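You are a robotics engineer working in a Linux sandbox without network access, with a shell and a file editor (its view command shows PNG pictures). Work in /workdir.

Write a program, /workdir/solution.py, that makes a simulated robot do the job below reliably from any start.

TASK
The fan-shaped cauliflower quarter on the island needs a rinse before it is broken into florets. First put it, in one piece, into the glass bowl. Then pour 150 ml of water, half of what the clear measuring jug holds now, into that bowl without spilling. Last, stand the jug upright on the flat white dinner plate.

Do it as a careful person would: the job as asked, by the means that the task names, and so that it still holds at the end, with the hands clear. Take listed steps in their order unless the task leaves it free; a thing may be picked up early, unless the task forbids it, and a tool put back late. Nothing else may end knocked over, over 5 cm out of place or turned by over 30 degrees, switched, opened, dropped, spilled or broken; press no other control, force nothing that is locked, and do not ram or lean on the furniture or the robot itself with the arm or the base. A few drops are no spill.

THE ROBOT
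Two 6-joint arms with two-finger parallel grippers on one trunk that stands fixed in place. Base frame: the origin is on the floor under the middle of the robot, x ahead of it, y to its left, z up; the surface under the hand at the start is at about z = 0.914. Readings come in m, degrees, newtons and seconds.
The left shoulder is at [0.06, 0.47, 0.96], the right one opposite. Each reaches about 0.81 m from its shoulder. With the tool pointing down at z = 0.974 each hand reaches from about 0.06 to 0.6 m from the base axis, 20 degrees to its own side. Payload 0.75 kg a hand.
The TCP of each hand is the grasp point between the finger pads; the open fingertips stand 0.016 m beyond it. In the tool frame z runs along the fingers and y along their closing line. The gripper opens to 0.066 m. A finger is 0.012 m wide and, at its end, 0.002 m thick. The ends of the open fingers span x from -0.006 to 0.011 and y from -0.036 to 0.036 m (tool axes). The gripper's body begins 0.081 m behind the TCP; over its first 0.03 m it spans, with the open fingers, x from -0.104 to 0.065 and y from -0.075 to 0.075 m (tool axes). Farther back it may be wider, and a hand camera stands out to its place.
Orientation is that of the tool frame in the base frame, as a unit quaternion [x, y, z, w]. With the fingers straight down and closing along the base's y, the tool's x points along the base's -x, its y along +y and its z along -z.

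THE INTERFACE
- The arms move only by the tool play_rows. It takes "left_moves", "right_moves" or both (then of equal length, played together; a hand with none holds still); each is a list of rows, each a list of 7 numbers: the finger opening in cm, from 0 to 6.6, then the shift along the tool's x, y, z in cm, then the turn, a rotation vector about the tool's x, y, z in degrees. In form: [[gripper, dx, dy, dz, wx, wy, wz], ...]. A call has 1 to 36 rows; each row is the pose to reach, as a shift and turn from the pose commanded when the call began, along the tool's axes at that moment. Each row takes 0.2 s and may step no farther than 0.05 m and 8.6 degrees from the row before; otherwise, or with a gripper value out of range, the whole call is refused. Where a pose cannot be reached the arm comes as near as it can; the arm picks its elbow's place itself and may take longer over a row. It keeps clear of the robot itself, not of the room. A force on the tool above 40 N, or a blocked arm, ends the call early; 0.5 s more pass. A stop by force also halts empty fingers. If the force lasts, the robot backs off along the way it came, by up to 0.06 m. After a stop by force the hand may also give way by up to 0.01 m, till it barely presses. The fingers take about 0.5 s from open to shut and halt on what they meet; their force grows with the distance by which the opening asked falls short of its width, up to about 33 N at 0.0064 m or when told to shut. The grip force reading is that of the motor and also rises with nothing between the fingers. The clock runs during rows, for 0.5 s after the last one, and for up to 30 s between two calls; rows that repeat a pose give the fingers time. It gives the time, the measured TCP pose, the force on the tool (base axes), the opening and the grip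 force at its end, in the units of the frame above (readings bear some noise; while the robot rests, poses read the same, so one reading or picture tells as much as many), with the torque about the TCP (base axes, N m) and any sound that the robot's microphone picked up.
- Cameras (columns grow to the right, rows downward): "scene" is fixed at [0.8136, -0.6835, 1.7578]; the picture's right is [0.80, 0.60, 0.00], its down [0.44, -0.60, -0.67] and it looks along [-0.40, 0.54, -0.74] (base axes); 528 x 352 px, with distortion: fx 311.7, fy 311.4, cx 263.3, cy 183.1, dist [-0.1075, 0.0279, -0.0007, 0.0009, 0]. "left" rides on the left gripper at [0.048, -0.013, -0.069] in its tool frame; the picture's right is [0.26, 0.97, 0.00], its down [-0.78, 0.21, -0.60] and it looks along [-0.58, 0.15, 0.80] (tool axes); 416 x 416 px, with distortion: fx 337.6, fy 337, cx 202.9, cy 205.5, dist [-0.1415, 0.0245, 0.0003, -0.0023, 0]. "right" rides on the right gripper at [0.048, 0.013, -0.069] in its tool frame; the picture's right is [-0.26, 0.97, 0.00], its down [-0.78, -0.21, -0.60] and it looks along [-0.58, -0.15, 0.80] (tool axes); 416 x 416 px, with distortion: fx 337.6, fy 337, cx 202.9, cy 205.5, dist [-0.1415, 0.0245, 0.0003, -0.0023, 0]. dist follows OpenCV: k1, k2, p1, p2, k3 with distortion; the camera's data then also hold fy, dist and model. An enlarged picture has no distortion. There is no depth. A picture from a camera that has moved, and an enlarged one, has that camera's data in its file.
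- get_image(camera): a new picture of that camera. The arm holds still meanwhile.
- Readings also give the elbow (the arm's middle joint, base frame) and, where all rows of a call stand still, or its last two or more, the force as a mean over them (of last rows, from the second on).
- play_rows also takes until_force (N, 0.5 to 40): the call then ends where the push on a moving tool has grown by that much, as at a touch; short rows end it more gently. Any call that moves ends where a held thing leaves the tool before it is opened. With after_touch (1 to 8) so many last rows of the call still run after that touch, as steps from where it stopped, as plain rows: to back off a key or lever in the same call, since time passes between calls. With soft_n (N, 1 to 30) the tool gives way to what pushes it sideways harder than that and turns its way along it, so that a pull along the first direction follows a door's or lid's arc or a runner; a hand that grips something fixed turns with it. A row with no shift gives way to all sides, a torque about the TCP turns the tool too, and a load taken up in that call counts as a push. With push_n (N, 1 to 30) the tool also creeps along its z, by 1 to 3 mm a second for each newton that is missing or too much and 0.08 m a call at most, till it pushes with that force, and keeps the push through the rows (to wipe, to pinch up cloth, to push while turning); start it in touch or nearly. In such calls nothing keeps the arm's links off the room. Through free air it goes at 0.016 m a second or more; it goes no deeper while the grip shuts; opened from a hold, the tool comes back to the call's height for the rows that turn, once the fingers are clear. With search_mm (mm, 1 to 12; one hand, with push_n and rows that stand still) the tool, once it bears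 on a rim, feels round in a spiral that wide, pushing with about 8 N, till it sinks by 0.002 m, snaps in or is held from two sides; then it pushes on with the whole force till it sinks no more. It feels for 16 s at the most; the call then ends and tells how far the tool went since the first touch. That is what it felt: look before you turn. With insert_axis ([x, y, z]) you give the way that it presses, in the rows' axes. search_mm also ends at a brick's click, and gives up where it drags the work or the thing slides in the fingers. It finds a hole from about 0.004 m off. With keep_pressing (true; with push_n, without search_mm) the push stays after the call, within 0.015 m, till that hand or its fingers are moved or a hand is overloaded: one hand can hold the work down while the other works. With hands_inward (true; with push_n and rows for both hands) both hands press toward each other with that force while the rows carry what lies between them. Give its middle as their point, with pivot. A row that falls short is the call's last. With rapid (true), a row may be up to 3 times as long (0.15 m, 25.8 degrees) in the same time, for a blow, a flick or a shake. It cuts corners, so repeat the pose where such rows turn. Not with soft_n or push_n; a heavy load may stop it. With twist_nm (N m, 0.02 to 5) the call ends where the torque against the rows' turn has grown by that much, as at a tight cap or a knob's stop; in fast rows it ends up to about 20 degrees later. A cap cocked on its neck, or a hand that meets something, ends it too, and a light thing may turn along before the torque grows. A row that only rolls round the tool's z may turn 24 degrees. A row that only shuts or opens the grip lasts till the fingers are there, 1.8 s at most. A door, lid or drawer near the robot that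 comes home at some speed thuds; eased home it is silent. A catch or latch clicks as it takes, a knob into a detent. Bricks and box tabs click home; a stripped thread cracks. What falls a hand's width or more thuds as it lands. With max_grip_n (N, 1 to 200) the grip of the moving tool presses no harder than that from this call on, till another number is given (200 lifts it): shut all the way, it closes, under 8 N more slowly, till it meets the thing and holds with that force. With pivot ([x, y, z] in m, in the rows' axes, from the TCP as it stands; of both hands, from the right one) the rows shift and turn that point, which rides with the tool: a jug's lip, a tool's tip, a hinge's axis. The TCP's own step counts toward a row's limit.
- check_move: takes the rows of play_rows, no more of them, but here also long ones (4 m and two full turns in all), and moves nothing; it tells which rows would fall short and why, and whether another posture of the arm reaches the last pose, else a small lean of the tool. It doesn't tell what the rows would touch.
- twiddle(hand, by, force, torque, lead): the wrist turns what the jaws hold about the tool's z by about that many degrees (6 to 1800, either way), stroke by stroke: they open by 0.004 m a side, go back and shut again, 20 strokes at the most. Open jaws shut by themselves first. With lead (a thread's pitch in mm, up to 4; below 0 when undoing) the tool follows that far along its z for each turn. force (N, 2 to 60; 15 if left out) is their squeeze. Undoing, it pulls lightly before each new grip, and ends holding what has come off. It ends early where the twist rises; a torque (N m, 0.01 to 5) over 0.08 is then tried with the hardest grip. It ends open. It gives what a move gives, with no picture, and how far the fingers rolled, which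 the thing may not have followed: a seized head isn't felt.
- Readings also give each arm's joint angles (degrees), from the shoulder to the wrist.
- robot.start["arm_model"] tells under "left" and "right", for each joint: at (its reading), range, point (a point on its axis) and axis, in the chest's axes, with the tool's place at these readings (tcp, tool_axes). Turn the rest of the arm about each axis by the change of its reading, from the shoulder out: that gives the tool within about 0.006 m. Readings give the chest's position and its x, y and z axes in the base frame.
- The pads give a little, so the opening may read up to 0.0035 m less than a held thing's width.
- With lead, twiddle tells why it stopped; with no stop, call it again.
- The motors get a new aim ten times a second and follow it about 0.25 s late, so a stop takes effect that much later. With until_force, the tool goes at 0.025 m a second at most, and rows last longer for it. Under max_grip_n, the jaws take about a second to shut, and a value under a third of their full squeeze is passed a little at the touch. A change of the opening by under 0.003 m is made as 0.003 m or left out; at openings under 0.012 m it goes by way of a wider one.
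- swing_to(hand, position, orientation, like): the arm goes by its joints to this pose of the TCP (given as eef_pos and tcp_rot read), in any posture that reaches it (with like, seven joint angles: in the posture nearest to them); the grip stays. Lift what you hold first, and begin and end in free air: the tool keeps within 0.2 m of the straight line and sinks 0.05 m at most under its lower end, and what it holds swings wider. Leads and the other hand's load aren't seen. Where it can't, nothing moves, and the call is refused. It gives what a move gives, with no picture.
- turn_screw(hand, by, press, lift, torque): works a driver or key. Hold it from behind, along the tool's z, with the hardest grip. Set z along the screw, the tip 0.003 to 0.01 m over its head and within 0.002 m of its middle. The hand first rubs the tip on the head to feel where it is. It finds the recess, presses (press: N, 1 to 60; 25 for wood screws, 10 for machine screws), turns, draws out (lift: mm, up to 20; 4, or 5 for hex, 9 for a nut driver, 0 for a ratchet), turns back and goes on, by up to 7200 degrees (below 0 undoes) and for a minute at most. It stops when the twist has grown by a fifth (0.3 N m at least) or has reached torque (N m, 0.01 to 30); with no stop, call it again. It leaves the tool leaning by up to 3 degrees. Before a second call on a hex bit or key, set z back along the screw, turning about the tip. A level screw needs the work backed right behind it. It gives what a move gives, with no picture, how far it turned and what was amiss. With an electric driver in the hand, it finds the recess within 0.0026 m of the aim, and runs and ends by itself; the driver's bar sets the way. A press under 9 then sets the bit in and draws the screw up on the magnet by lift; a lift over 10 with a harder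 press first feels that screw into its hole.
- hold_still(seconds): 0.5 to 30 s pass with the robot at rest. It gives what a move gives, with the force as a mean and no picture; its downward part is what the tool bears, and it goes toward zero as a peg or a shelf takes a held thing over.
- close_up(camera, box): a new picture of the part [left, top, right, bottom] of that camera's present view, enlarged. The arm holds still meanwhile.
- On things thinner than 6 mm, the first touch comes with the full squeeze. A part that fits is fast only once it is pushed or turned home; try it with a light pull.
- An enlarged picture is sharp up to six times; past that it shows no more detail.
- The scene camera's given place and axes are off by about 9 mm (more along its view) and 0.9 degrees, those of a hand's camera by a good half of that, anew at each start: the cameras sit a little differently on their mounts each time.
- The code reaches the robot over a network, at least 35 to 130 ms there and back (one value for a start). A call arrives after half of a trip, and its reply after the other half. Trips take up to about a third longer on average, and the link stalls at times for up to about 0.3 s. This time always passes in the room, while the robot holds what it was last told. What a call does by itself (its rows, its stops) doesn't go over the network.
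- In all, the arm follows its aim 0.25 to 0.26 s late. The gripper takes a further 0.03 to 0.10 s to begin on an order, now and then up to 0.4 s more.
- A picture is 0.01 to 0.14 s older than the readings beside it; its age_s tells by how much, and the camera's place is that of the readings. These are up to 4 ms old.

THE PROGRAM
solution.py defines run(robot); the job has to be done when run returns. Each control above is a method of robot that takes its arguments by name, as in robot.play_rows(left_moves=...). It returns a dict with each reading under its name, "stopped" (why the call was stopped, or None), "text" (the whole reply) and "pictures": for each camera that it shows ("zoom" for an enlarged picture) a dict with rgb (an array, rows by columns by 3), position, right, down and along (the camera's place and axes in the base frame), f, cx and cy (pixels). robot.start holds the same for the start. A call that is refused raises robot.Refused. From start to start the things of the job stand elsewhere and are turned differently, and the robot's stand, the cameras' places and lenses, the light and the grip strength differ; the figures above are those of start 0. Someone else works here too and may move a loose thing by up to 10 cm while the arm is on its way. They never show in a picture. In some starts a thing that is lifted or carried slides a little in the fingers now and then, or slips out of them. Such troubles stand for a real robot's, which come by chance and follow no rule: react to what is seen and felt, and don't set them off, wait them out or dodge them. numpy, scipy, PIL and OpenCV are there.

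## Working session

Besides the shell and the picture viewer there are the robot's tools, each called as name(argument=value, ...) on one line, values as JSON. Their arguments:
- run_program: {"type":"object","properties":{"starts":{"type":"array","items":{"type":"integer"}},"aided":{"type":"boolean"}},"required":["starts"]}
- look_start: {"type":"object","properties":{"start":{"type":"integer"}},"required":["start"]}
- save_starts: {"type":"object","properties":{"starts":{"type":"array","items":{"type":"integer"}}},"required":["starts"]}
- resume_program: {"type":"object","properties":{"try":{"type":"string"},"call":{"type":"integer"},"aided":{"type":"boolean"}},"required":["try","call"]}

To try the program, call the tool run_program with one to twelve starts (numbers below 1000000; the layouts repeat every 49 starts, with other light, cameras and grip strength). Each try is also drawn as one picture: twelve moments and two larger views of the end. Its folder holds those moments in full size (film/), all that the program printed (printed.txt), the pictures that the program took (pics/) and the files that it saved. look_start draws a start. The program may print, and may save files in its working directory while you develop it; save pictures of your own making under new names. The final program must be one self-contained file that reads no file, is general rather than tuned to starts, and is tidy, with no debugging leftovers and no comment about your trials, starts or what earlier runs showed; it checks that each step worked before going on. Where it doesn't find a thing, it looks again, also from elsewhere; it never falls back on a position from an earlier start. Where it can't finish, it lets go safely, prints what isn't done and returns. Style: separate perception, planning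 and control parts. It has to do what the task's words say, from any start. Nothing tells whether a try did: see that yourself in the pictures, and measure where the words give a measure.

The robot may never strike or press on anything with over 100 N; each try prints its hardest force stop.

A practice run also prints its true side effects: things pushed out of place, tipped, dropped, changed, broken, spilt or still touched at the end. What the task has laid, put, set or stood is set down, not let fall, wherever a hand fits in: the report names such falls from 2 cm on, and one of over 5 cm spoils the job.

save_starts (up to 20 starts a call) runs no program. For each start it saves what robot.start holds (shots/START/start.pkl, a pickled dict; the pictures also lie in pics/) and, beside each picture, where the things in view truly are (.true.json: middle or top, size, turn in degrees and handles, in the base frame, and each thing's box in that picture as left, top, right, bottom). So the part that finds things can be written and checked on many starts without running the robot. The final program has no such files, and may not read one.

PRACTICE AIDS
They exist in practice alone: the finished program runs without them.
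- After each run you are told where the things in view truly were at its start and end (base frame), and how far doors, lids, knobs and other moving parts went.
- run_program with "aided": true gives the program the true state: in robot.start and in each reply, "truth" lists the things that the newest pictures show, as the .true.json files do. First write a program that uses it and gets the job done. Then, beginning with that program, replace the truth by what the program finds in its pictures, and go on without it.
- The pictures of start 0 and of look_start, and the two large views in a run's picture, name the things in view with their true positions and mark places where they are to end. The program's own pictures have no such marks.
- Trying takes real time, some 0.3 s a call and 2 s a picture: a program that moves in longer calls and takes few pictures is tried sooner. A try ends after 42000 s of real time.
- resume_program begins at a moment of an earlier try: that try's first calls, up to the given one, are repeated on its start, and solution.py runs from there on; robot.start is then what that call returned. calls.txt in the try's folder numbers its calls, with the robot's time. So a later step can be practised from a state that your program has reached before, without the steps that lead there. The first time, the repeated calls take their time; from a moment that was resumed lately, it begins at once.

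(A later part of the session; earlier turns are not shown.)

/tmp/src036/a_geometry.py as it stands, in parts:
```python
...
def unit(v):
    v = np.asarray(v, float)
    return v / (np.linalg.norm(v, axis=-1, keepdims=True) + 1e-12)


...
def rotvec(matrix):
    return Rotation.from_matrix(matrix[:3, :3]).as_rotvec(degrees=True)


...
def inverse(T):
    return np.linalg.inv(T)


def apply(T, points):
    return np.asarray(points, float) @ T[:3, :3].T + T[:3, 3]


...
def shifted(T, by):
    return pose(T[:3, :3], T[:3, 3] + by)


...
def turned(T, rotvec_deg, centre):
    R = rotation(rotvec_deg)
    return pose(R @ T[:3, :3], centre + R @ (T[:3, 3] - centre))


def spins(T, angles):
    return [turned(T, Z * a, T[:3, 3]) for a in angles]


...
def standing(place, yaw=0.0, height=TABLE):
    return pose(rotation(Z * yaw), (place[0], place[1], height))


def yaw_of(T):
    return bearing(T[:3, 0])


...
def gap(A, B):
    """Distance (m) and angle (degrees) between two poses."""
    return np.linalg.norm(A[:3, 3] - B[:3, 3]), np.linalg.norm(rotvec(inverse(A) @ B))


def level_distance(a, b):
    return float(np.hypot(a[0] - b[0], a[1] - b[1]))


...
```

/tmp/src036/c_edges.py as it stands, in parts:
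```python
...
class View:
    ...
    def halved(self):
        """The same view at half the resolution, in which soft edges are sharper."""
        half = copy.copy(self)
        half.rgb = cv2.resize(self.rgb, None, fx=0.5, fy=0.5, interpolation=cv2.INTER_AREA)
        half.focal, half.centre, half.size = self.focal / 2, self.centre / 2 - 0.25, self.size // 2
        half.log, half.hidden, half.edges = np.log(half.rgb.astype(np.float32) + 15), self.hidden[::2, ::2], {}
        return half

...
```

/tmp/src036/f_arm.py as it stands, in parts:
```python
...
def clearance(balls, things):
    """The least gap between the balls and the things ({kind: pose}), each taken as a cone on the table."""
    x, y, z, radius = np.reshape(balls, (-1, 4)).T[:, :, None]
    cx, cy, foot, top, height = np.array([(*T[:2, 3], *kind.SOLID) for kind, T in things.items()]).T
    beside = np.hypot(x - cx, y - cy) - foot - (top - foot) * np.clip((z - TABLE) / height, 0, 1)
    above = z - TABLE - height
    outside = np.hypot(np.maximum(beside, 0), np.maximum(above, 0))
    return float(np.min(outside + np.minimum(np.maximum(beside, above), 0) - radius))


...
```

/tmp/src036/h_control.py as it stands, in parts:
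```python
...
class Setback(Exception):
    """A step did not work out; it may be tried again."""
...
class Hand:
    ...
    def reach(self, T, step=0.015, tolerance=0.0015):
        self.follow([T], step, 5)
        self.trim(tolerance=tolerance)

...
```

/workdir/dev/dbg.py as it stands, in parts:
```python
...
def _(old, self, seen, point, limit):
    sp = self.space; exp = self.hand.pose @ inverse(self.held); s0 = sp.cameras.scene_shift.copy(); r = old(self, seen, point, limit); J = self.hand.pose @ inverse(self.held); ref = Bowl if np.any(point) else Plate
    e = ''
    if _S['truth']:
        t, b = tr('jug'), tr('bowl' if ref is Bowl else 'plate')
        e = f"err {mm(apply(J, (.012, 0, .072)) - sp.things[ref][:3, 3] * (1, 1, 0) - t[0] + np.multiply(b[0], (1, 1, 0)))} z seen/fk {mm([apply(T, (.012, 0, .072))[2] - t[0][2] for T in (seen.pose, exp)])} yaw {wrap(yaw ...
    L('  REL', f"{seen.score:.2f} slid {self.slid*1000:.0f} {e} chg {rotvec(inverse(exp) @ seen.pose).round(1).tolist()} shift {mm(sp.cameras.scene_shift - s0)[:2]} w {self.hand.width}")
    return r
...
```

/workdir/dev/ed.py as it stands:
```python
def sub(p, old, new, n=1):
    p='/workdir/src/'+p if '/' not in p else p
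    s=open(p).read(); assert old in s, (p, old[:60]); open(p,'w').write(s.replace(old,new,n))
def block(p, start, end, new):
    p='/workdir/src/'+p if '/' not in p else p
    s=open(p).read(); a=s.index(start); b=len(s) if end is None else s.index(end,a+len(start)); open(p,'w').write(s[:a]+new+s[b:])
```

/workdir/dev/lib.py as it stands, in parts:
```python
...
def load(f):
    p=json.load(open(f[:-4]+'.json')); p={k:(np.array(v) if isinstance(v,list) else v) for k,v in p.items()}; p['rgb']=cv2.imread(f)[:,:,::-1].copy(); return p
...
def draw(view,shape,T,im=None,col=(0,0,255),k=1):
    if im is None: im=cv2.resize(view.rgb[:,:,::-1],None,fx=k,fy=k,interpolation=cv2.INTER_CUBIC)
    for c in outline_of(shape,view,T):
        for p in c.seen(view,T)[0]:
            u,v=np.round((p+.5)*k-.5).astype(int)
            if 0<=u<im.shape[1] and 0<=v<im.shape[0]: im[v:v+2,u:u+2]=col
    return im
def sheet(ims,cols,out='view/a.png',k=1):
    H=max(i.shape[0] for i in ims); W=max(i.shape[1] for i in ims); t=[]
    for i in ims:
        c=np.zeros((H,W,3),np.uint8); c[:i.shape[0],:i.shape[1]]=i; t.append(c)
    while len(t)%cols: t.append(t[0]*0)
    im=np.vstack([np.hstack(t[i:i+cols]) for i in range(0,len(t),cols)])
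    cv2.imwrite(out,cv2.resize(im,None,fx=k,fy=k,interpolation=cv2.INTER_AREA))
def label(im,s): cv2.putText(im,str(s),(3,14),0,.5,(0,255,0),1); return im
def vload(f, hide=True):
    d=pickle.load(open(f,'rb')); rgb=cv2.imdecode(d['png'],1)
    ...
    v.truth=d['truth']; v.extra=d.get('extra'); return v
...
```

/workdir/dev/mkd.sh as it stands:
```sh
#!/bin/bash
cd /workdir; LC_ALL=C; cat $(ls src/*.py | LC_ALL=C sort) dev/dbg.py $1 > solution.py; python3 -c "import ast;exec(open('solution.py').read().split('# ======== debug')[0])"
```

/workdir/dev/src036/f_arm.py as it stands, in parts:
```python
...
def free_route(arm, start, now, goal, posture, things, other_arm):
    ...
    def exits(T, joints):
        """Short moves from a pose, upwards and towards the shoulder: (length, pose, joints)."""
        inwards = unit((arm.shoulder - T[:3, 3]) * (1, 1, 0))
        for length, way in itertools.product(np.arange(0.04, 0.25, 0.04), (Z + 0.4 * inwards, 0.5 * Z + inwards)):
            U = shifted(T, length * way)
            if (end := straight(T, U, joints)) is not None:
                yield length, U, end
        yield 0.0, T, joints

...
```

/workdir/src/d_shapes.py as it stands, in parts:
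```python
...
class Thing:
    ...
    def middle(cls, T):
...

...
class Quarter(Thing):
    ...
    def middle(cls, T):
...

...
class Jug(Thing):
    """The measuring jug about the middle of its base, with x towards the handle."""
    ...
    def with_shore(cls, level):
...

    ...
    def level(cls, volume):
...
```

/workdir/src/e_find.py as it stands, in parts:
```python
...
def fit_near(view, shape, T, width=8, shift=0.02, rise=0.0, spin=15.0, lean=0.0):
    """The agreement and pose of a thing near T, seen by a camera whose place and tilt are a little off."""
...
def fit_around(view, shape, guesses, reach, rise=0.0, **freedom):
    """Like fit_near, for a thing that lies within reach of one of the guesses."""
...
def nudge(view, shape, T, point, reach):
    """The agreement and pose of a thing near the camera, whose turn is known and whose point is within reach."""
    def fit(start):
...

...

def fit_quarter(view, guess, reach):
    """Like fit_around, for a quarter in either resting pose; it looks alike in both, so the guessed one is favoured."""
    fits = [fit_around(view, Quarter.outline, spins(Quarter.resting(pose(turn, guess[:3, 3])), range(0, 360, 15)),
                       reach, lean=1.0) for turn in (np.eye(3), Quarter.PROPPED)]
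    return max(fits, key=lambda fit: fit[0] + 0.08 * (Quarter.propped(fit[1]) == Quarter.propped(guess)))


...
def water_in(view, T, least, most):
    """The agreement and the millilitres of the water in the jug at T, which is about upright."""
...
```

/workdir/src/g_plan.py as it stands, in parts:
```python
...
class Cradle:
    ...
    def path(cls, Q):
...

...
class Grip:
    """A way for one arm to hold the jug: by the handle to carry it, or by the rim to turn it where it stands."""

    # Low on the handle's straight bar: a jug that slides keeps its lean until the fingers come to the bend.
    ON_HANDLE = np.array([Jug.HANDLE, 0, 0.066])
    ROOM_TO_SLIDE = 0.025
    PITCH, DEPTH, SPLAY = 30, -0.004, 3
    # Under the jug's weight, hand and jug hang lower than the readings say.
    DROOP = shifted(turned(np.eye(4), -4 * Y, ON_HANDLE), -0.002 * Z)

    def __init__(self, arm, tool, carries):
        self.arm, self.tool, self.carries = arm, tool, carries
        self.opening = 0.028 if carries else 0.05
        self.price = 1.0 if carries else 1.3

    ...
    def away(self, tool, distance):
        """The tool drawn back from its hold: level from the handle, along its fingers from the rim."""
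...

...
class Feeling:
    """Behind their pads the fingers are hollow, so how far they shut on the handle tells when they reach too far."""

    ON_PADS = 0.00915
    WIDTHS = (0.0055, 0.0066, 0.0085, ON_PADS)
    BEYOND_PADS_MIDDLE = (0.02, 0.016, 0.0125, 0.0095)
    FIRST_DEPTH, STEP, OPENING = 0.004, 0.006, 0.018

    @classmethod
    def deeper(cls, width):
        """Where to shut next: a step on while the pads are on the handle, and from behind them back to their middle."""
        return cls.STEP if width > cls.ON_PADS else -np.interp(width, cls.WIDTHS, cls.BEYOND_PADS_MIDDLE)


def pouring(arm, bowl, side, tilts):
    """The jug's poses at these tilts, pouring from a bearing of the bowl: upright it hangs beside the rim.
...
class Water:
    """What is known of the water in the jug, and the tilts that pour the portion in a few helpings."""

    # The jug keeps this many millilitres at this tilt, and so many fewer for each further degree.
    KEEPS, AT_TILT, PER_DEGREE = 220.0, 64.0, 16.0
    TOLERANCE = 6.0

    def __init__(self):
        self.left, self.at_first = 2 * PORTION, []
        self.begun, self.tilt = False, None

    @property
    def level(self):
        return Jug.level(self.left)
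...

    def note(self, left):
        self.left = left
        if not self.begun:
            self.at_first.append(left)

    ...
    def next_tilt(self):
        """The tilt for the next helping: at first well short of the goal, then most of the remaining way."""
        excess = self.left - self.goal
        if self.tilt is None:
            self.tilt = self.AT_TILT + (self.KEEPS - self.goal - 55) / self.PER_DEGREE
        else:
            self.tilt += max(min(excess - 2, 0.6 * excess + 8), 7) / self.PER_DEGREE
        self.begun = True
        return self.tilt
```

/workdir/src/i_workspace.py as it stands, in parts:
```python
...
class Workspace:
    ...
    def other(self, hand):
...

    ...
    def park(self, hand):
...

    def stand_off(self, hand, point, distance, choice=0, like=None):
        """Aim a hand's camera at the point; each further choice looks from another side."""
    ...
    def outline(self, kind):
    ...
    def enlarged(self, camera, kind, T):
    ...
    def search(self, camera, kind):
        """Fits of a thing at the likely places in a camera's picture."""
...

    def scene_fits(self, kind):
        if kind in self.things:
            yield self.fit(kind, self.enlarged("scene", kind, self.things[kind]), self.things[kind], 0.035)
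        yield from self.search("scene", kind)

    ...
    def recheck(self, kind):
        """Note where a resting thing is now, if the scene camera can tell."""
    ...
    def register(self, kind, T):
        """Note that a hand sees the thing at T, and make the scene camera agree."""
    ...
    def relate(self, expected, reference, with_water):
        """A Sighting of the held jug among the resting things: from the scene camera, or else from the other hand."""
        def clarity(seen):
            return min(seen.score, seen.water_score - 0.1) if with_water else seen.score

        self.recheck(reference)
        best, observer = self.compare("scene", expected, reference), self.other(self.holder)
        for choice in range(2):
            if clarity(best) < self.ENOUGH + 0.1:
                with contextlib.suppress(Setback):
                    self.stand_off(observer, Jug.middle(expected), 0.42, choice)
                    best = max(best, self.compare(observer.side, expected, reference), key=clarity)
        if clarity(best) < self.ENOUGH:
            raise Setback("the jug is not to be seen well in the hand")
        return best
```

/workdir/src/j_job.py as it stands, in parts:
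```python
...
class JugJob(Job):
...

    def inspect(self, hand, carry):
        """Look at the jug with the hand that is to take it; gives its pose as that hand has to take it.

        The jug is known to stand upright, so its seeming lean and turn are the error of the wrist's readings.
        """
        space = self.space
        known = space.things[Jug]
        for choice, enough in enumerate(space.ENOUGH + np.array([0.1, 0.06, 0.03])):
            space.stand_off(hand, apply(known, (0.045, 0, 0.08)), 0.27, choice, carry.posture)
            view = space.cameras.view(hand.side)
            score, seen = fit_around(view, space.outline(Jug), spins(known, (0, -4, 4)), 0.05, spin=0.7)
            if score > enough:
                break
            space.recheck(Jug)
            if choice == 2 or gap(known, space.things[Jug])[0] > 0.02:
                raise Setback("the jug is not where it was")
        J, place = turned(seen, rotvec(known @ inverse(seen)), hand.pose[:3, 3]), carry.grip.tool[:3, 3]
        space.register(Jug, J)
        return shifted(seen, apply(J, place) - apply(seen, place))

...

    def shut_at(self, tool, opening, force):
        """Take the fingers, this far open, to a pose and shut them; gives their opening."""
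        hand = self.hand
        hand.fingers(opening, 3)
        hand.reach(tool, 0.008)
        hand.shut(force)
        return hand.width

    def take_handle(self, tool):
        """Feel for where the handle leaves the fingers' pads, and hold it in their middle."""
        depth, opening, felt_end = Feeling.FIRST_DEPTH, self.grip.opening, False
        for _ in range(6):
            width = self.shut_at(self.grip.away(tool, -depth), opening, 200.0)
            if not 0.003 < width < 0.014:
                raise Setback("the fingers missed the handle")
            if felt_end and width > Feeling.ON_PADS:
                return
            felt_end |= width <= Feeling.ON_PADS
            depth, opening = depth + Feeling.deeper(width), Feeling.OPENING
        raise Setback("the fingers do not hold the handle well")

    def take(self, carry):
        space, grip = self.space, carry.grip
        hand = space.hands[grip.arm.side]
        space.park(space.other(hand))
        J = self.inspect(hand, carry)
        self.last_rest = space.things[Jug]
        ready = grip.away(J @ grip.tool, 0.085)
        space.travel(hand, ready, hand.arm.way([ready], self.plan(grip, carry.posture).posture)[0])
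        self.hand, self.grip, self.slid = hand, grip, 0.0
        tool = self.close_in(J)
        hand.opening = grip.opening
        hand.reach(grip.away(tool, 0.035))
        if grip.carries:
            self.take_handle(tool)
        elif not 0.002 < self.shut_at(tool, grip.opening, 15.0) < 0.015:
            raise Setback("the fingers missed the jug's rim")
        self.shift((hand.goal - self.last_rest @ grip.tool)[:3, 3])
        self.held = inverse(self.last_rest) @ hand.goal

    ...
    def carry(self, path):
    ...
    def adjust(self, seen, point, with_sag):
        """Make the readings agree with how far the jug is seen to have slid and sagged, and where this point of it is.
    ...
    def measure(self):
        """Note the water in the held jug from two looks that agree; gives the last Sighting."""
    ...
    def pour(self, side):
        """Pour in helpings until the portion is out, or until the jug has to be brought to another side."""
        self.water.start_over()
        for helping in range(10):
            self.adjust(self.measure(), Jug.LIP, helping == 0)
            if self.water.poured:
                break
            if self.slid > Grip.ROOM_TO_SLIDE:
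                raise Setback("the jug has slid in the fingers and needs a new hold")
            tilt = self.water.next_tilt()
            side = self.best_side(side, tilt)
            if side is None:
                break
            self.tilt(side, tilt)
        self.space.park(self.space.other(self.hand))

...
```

```bash
cd /workdir; for s in 55 57 58 63 50; do grep "^ml" runs/047_start$s/printed.txt; done; for s in 55 57 58 60 63 50; do echo == $s; grep -E "level|take ok|REL" runs/047_start$s/log.txt | awk '/take/{printf "\n take"} /level/{printf " %s:%s/%s=%s",$3,$4,$5,$6} /REL/{match($0,/tilt [0-9.]+\/[0-9]+/); printf " (%s)", substr($0,RSTART+5,RLENGTH-5)}'; echo; done; cat dev/x4.py | head -30
```

```text
ml t300 t300 t294 t293 283 302 199 160 136 t138 goal 144
ml t302 t303 t303 t303 t304 t305 308 233 177 125 t146 goal 153
ml t303 t304 t295 t288 316 293 215 153 t162 goal 153
ml t302 t302 t302 t302 309 t237 t235 t237 t238 t240 t241 236 223 144 t138 goal 152
ml t308 t309 t309 t308 t310 t311 t311 t311 t310 t310 309 239 184 160 t167 goal 160
== 55

 take
 take 080s:0.75/0.82=284 084s:0.75/0.81=282 (7.7/7) 095s:0.78/0.82=303 099s:0.77/0.82=302 (6.5/6) 111s:0.78/0.83=202 115s:0.71/0.83=197 (7.4/9) 127s:0.70/0.81=149 131s:0.77/0.82=158 135s:0.78/0.83=161 (10.3/9) 145s:0.71/0.79=136 149s:0.72/0.81=135 (7.7/9)
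 take 202s:0.63/0.89=153 (0.8/1)
== 57

 take
 take
 take 107s:0.55/0.00=218 111r:0.75/0.87=307 115s:0.52/0.00=215 119r:0.75/0.87=308 (0.8/1) 132s:0.57/0.43=112 136r:0.73/0.88=234 140s:0.55/0.43=98 144r:0.72/0.87=232 (1.0/1) 155s:0.55/0.42=80 159r:0.74/0.90=177 163s:0.55/0.00=57 167r:0.74/0.90=177 (1.0/1) 176s:0.53/0.74=123 180s:0.54/0.72=127 (4.9/5)
 take
 take 265s:0.64/0.86=147 (2.8/3)
== 58

 take
 take 093s:0.65/0.86=317 097s:0.65/0.84=316 (5.3/6) 108s:0.70/0.81=294 112s:0.69/0.81=292 (4.7/5) 125s:0.62/0.81=214 129s:0.61/0.81=216 (7.9/7) 140s:0.69/0.83=152 144s:0.67/0.84=154 (11.1/10)
 take 199s:0.65/0.79=159 (1.7/1)
== 60

 take
 take
 take 265s:0.56/0.75=303 269s:0.57/0.76=302 (7.2/8) 279s:0.56/0.88=240 283s:0.55/0.87=241 (4.5/4) 293s:0.55/0.85=192 297s:0.56/0.84=196 (3.4/3) 307s:0.56/0.84=163 311s:0.58/0.86=169 (4.5/4) 324s:0.63/0.83=139 328s:0.58/0.82=141 (4.0/4) 337s:0.64/0.68=118 (7.8/10)
== 63

 take
 take 067s:0.65/0.78=307 071s:0.66/0.78=312 (3.1/3)
 take
 take
 take 166s:0.69/0.83=236 170s:0.70/0.83=236 (2.7/3) 183s:0.77/0.78=222 187s:0.77/0.78=223 (8.2/9) 200s:0.73/0.78=140 204s:0.75/0.78=147 (8.6/9)
 take 251s:0.67/0.00=34 (2.1/2)
== 50

 take
 take
 take
 take 162s:0.68/0.75=309 166s:0.69/0.77=309 (1.2/2) 179s:0.71/0.81=239 183s:0.72/0.82=239 (2.6/3) 194s:0.71/0.78=185 198s:0.72/0.79=184 (3.0/3) 211s:0.66/0.72=160 215s:0.66/0.74=160 (8.0/8)
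 take 276s:0.66/0.79=169 (1.5/2)
# pours beside the bowl, so that the report tells the poured amount
def pouring(bowl, side, tilt):
    out, height = (np.interp(tilt, (0, 50, 60), values) for values in ((0.2, 0.17, 0.17), (0.195, 0.175, 0.16)))
    R = rotation(Z * side) @ rotation(-Y * tilt)
    return pose(R, bowl[:3, 3] + heading(side) * out + Z * height - R @ Jug.LIP)
_T = []
def _next(self, left):
    L(f'left {left:.0f}', show=True)
    return _T.pop(0) if _T else None
Dosing.next_tilt = _next
def _wait(self):
    for s in (0.5, 2, 3):
        self.space.link.call('hold_still', seconds=s); self.sight(Bowl, ['scene'])
JugJob.wait = _wait
def run(robot):
    _S['truth'] = robot.start.get('truth')
    _T[:] = [(61, 63, 65, 67)[int(robot.start['pictures']['scene']['f'] * 10) % 4]]; L(_T, show=True)
    try:
        space = Workspace(robot); space.survey(); job = JugJob(space)
        for _ in range(6):
            job.step()
            if job.done(): break
        job.measure(Sighting(1, *(lambda v: (fit_near(v, Jug.outline, shifted(space.things[Jug], Z * .008), 4, rise=.02, lean=1, spin=3)[1], v))(space.enlarged('scene', Jug, space.things[Jug]))))
    except Exception: L(_tb.format_exc()); L(_tb.format_exc().strip().split('\n')[-1][:150], show=True)
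```

```bash
cd /workdir; cat > /tmp/m.py <<'E'
exec(open('dev/lib.py').read())
import re,os
ims=[]
for run in sorted(glob.glob('runs/047_*')):
    log=open(run+'/log.txt').read().split('\n'); out=[]; last=None
    for l in log:
        m=re.match(r'\[(\d+)\]\s+water (\d+)',l)
        if m: last=int(m[2])
        m=re.match(r'\[(\d+)\]\s+inspect err',l)
        if m:
            fs=sorted(f for f in glob.glob(f'{run}/f*[lr]_*.pkl') if int(os.path.basename(f)[1:4])<=int(m[1])); f=fs[-1]
            name,g,(sc,T)=pickle.load(open(f,'rb')); v=vload(run+'/v'+os.path.basename(f)[1:5]+'.pkl')
            T=fit_near(v,Jug.outline,T,4,rise=.01,lean=2,spin=2)[1]
            v.pose=turned(v.pose,rotvec(standing(T[:3,3],yaw_of(T))@inverse(T)),T[:3,3]); T=standing(T[:3,3],yaw_of(T),T[2,3])
            s,ml=water_in(v,T,last-60,last+60)
            el=np.degrees(np.arcsin(unit(v.eye-T[:3,3])[2]))
            out.append(f'{last}:{ml:.0f}({s:.2f},e{el:.0f})')
            if len(out) in (1,3): ims.append(label(draw(v,Jug.with_shore(Jug.level(ml)),T),out[-1]))
    print(run[5:],*out)
sheet(ims,4)
E
python3 /tmp/m.py
```

```text
047_start50 309:293(0.74,e50) 308:299(0.86,e47) 311:287(0.74,e48) 311:294(0.72,e51) 310:279(0.81,e44) 160:151(0.75,e55)
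047_start55 300:297(0.79,e50) 293:286(0.68,e47) 136:138(0.70,e53)
047_start57 303:291(0.80,e56) 303:293(0.80,e55) 305:294(0.73,e46) 125:141(0.77,e53) 125:137(0.59,e51)
047_start58 304:298(0.76,e52) 288:294(0.76,e44) 153:155(0.70,e55)
047_start60 302:303(0.79,e55) 300:291(0.79,e53) 299:304(0.81,e59) 299:291(0.76,e53) 297:307(0.83,e56) 293:290(0.75,e47) 297:288(0.86,e59)
047_start63 302:298(0.67,e52) 302:291(0.80,e46) 235:218(0.60,e50) 238:221(0.64,e48) 241:241(0.80,e44) 144:137(0.73,e45)
```

View /workdir/view/a.png

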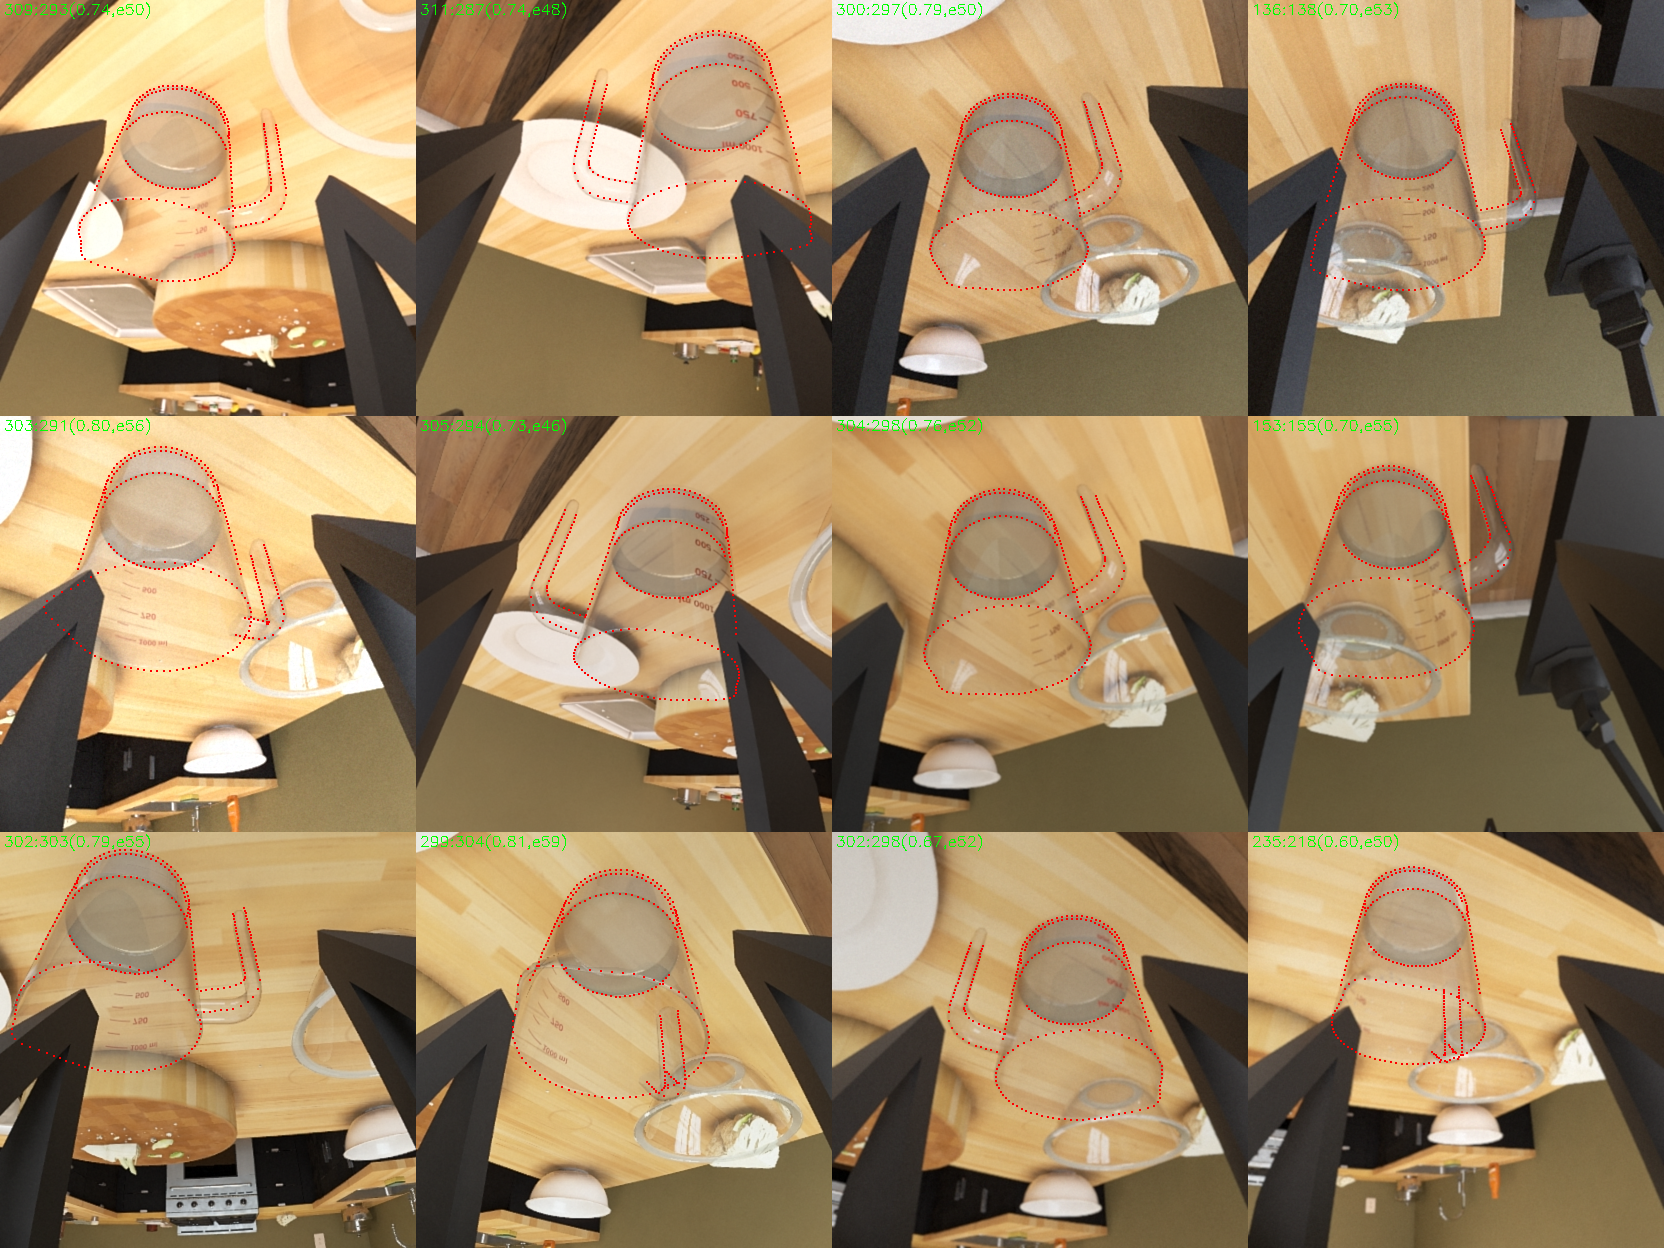

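```bash
cd /workdir; cp -r src dev/src047; cat > /tmp/e.py <<'E'
exec(open('dev/ed.py').read())
# --- near look de-skewed
sub('src/e_find.py','''def fit_quarter(view''','''def unskewed(seen, known, tool):
    """Where a thing is that a hand sees at one pose though it is known to be turned as the other.

    Its seeming lean and turn are the error of the wrist's readings, which swings the camera about the tool.
    """
    return turned(seen, rotvec(known @ inverse(seen)), tool[:3, 3])


def fit_quarter(view''')
block('src/j_job.py','    def inspect(self, hand, carry):','    def shut_at(self','''    def as_taken(self, seen, hand, grip):
        """The pose at which the hand has to take a jug that it sees there: turned as it seems, placed as it is."""
        J, place = unskewed(seen, self.space.things[Jug], hand.pose), grip.tool[:3, 3]
        return shifted(seen, apply(J, place) - apply(seen, place))

    def inspect(self, hand, carry):
        """Look at the jug with the hand that is to take it; gives its pose as that hand has to take it."""
        space = self.space
        known = space.things[Jug]
        for choice, enough in enumerate(space.ENOUGH + np.array([0.1, 0.06, 0.03])):
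            space.stand_off(hand, apply(known, (0.045, 0, 0.08)), 0.27, choice, carry.posture)
            view = space.cameras.view(hand.side)
            score, seen = fit_around(view, space.outline(Jug), spins(known, (0, -4, 4)), 0.05, spin=0.7)
            if score > enough:
                break
            space.recheck(Jug)
            if choice == 2 or gap(known, space.things[Jug])[0] > 0.02:
                raise Setback("the jug is not where it was")
        space.register(Jug, unskewed(seen, known, hand.pose))
        return self.as_taken(seen, hand, carry.grip)

    def close_in(self, J):
        """Look at the jug at about J from just before the hold; gives the tool's pose in the hold."""
        space, hand, grip = self.space, self.hand, self.grip
        for distance in (0.075, 0.06):
            hand.reach(grip.away(J @ grip.tool, distance), tolerance=0.004)
            view = space.cameras.view(hand.side).halved()
            score, seen = nudge(view, space.outline(Jug), J, grip.tool[:3, 3], 0.025)
            if score > space.ENOUGH + 0.03:
                return self.as_taken(seen, hand, grip) @ grip.tool
        if grip.carries:
            raise Setback("the jug's handle is not to be seen")
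        return J @ grip.tool

''')
block('src/j_job.py','    def take_handle(self','    def take(self','''    def take_handle(self, tool):
        """Feel for where the handle leaves the fingers' pads, and hold it in their middle."""
        opening = self.grip.opening
        for depth in Feeling.DEPTHS:
            width, opening = self.shut_at(self.grip.away(tool, -depth), opening, 200.0), Feeling.OPENING
            if width <= Feeling.ON_PADS:
                break
        for _ in range(2):
            if not 0.003 < width < 0.014:
                raise Setback("the fingers missed the handle")
            depth -= Feeling.too_deep(width)
            width = self.shut_at(self.grip.away(tool, -depth), opening, 200.0)
            if Feeling.ON_PADS < width < 0.014:
                return
        raise Setback("the fingers do not hold the handle well")

''')
block('src/g_plan.py','    ON_PADS = 0.00915','def pouring(','''    ON_PADS, OPENING = 0.00915, 0.018
    # Any deeper, the gripper's body would push the jug.
    DEPTHS = (0.004, 0.01)

    @classmethod
    def too_deep(cls, width):
        """How far fingers that shut to this width in a probe reach beyond the best hold."""
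        return np.interp(width, (0.0055, 0.0066, 0.0085, cls.ON_PADS, 0.0096), (0.02, 0.016, 0.0125, 0.0095, 0.008))


''')
sub('src/g_plan.py','30, -0.004, 3','30, -0.004, 5')
sub('src/g_plan.py','0.028 if carries','0.033 if carries')
sub('src/g_plan.py','max(min(excess - 2, 0.6 * excess + 8), 7)','(0.62 * excess + 2)')
sub('src/g_plan.py','TOLERANCE = 6.0','TOLERANCE = 7.0')
sub('src/j_job.py','self.adjust(self.measure(), Jug.LIP, helping == 0)','self.adjust(self.measure(), Z * Jug.HEIGHT, helping == 0)')
# --- search
block('src/i_workspace.py','    def scene_fits(self','    def note(self','''    def fits_in_place(self, camera, kind):
        if kind in self.things:
            yield self.fit(kind, self.enlarged(camera, kind, self.things[kind]), self.things[kind], 0.035)

    def scene_fits(self, kind):
        yield from self.fits_in_place("scene", kind)
        yield from self.search("scene", kind)

    def all_fits(self, kind):
        """Fits of a thing, from the quickest look to the most thorough; a hand that goes to look also clears the view."""
        yield from self.scene_fits(kind)
        last = self.things[kind][:3, 3] if kind in self.things else self.MIDDLE
        for hand in sorted(self.hands.values(), key=lambda hand: level_distance(hand.arm.shoulder, last)):
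            with contextlib.suppress(Setback):
                self.stand_off(hand, last + Y * 0.15 * np.sign(hand.arm.shoulder[1]) * (kind not in self.things), 0.45)
                yield from self.scene_fits(kind)
                yield from self.fits_in_place(hand.side, kind)
                yield from self.search(hand.side, kind)
                self.park(hand)

''')
sub('src/i_workspace.py','''            if clarity(best) < self.ENOUGH + 0.1:''','''            if clarity(best) < (self.SURE + 0.1 if with_water and not choice else self.ENOUGH + 0.1):''')
sub('src/f_arm.py','''"""Short moves from a pose, upwards and towards the shoulder: (length, pose, joints)."""
        inwards = unit((arm.shoulder - T[:3, 3]) * (1, 1, 0))
        for length, way in itertools.product(np.arange(0.04, 0.25, 0.04), (Z + 0.4 * inwards, 0.5 * Z + inwards)):''','''"""Short moves from a pose, upwards, towards the shoulder or back along the fingers: (length, pose, joints)."""
        inwards = unit((arm.shoulder - T[:3, 3]) * (1, 1, 0))
        ways = (Z + 0.4 * inwards, 0.5 * Z + inwards, 0.3 * Z - T[:3, 2])
        for length, way in itertools.product(np.arange(0.04, 0.25, 0.04), ways):''')
sub('dev/dbg.py','ref = Bowl if np.any(point) else Plate','ref = Bowl if np.any(point) else Plate')
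E
python3 /tmp/e.py; cat dev/ed.py; grep -n "locate(" src/*.py; time python3 dev/t_routes.py 0 | tail -5
```

```text
def sub(p, old, new, n=1):
    p='/workdir/src/'+p if '/' not in p else p
    s=open(p).read(); assert old in s, (p, old[:60]); open(p,'w').write(s.replace(old,new,n))
def block(p, start, end, new):
    p='/workdir/src/'+p if '/' not in p else p
    s=open(p).read(); a=s.index(start); b=len(s) if end is None else s.index(end,a+len(start)); open(p,'w').write(s[:a]+new+s[b:])
src/i_workspace.py:121:    def locate(self, kind):
src/i_workspace.py:129:            self.locate(kind)
src/j_job.py:71:        bowl = space.locate(Bowl)
src/j_job.py:88:        Q = self.space.locate(Quarter)
src/j_job.py:222:        jug, plate = (self.space.locate(kind) for kind in (Jug, Plate))
src/j_job.py:259:            self.last_rest = space.locate(kind)
0 4.5 r-133(77) lP-135(66) l-178(121) r180(242) 1s | 1 5.6 lrim141 r-150(103) lP-135(162) l-150(162) r-150(129) 1s | 2 6.4 rrim-24 r-135(106) lP-135(71) l-150(148) r-165(180) 1s | 3 4.0 rrim-154 lP-150(90) l180(159) r180(295) 1s | 4 3.8 rP-45(81) r-45(126) 1s | 5 4.1 rrim107 rP165(61) r90(124) 1s | 6 3.8 r180(132) lP180(103) l180(127) r180(235) 1s | 7 3.9 rrim-157 lP-150(110) l180(159) r180(295) 1s | 8 5.5 rrim128 r-165(122) lP-135(112) l-165(135) r-165(135) 1s | 9 4.7 r-150(151) lP-135(103) l-150(103) r-165(173) 1s | 10 6.8 rrim-39 r-120(83) lP-135(71) l180(156) r180(146) 1s | 11 2.7 rP165(62) r150(141) 1s | 12 6.6 rrim-65 rrim-140 lP-135(59) l180(108) r180(295) 1s | 13 4.2 rrim-142 lP-135(115) l-135(131) r-165(122) 1s | 14 6.6 rrim-147 lP-135(61) l180(112) r180(126) 1s | 15 3.5 r180(115) lP180(114) l180(165) r180(204) 1s | 16 7.0 rrim-52 rP-45(44) r-45(111) 1s | 17 5.7 lrim-83 lrim-128 lP-120(127) l-165(144) r-165(118) 1s | 18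 5.7 r-115(108) rrim-145 lP-135(98) l-165(160) r-165(122) 1s | 19 4.6 rrim119 r179(136) lP180(114) l179(117) r180(228) 1s | 20 3.8 rrim129 rP165^(72) r165(161) 1s | 21 4.5 r-120(89) lP180(72) l180(156) r180(211) 1s | 22 3.5 r180(192) lP180(114) l180(165) r180(204) 1s | 23 3.5 rP-60(61) r-60(150) 1s | 24 2.8 lP-120(90) l180(95) r180(115) 1s | 25 3.7 lP75^(99) l90^(99) rrim135 r120(125) 1s | 26 4.2 rrim105 rP165(52) r105(97) 1s | 27 4.4 rrim120 r180(113) lP-135(102) l180(121) r180(172) 1s | 28 5.9 r-150(184) lP-150(59) l-150(59) r165(184) 1s | 29 3.9 rP165(52) r165(97) 1s | 30 3.5 r180(132) lP-165(112) l180(170) r180(140) 1s | 31 5.5 rrim-53 rrim-143 lP-135(97) l-150(135) r-165(200) 1s | 32 7.3 lrim-26 r-116(84) lrim-131 lP-135(100) l-176(168) r180(157) 1s | 33 4.4 lrim-109 lP-135(91) l180(227) r180(193) 1s | 34 7.3 rrim-34 r-120(89) lP-135(78) l-135(125) r-165(124) 1s | 35 4.9 r-135(95) lP-135(86) l-150(129) r165(201) 1s | 36 3.3 lP-135(63) l-150(210) r-165(130) 1s | 37 3.7 r-165(135) lP-135(112) l-165(135) r-165(135) 1s | 38 5.3 lrim-48 lrim-123 lP-165(112) l177(208) r180(135) 1s | 39 4.1 rrim-135 lP180(117) l180(200) r180(227) 1s | 40 4.0 r180(284) lP-150(144) l180(144) r180(294) 1s | 41 13.8 rrim120 r-165(54) lP-135(112) l-165(135) r-165(123) 1s | 42 4.7 rrim101 r-165(119) lP180(114) l-165(173) r180(153) 1s | 43 5.7 r-165(75) lP-135(105) l-165(105) r-165(157) 1s | 44 3.5 lP180(94) l180(243) r180(186) 1s | 45 5.3 rrim-26 r-120(86) lP180(77) l180(161) r180(210) 1s | 46 4.7 lrim-135 lP-135(108) l-165(125) r-165(146) 1s | 47 3.9 r177(140) lP-135(102) l177(109) r180(140) 1s | 48 6.2 lrim-42 r-120(68) lP-135(80) l-165(180) r-165(144) 1s | 
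real	0m50.268s
user	0m50.272s
sys	0m0.092s
```

```bash
cd /workdir; cat > /tmp/e.py <<'E'
exec(open('dev/ed.py').read())
sub('src/f_arm.py','''    x, y, z, radius = np.reshape(balls, (-1, 4)).T[:, :, None]
''','''    if not things:
        return np.inf
    x, y, z, radius = np.reshape(balls, (-1, 4)).T[:, :, None]
''')
E
python3 /tmp/e.py; dev/mkd.sh
```

```text
(no output)
```

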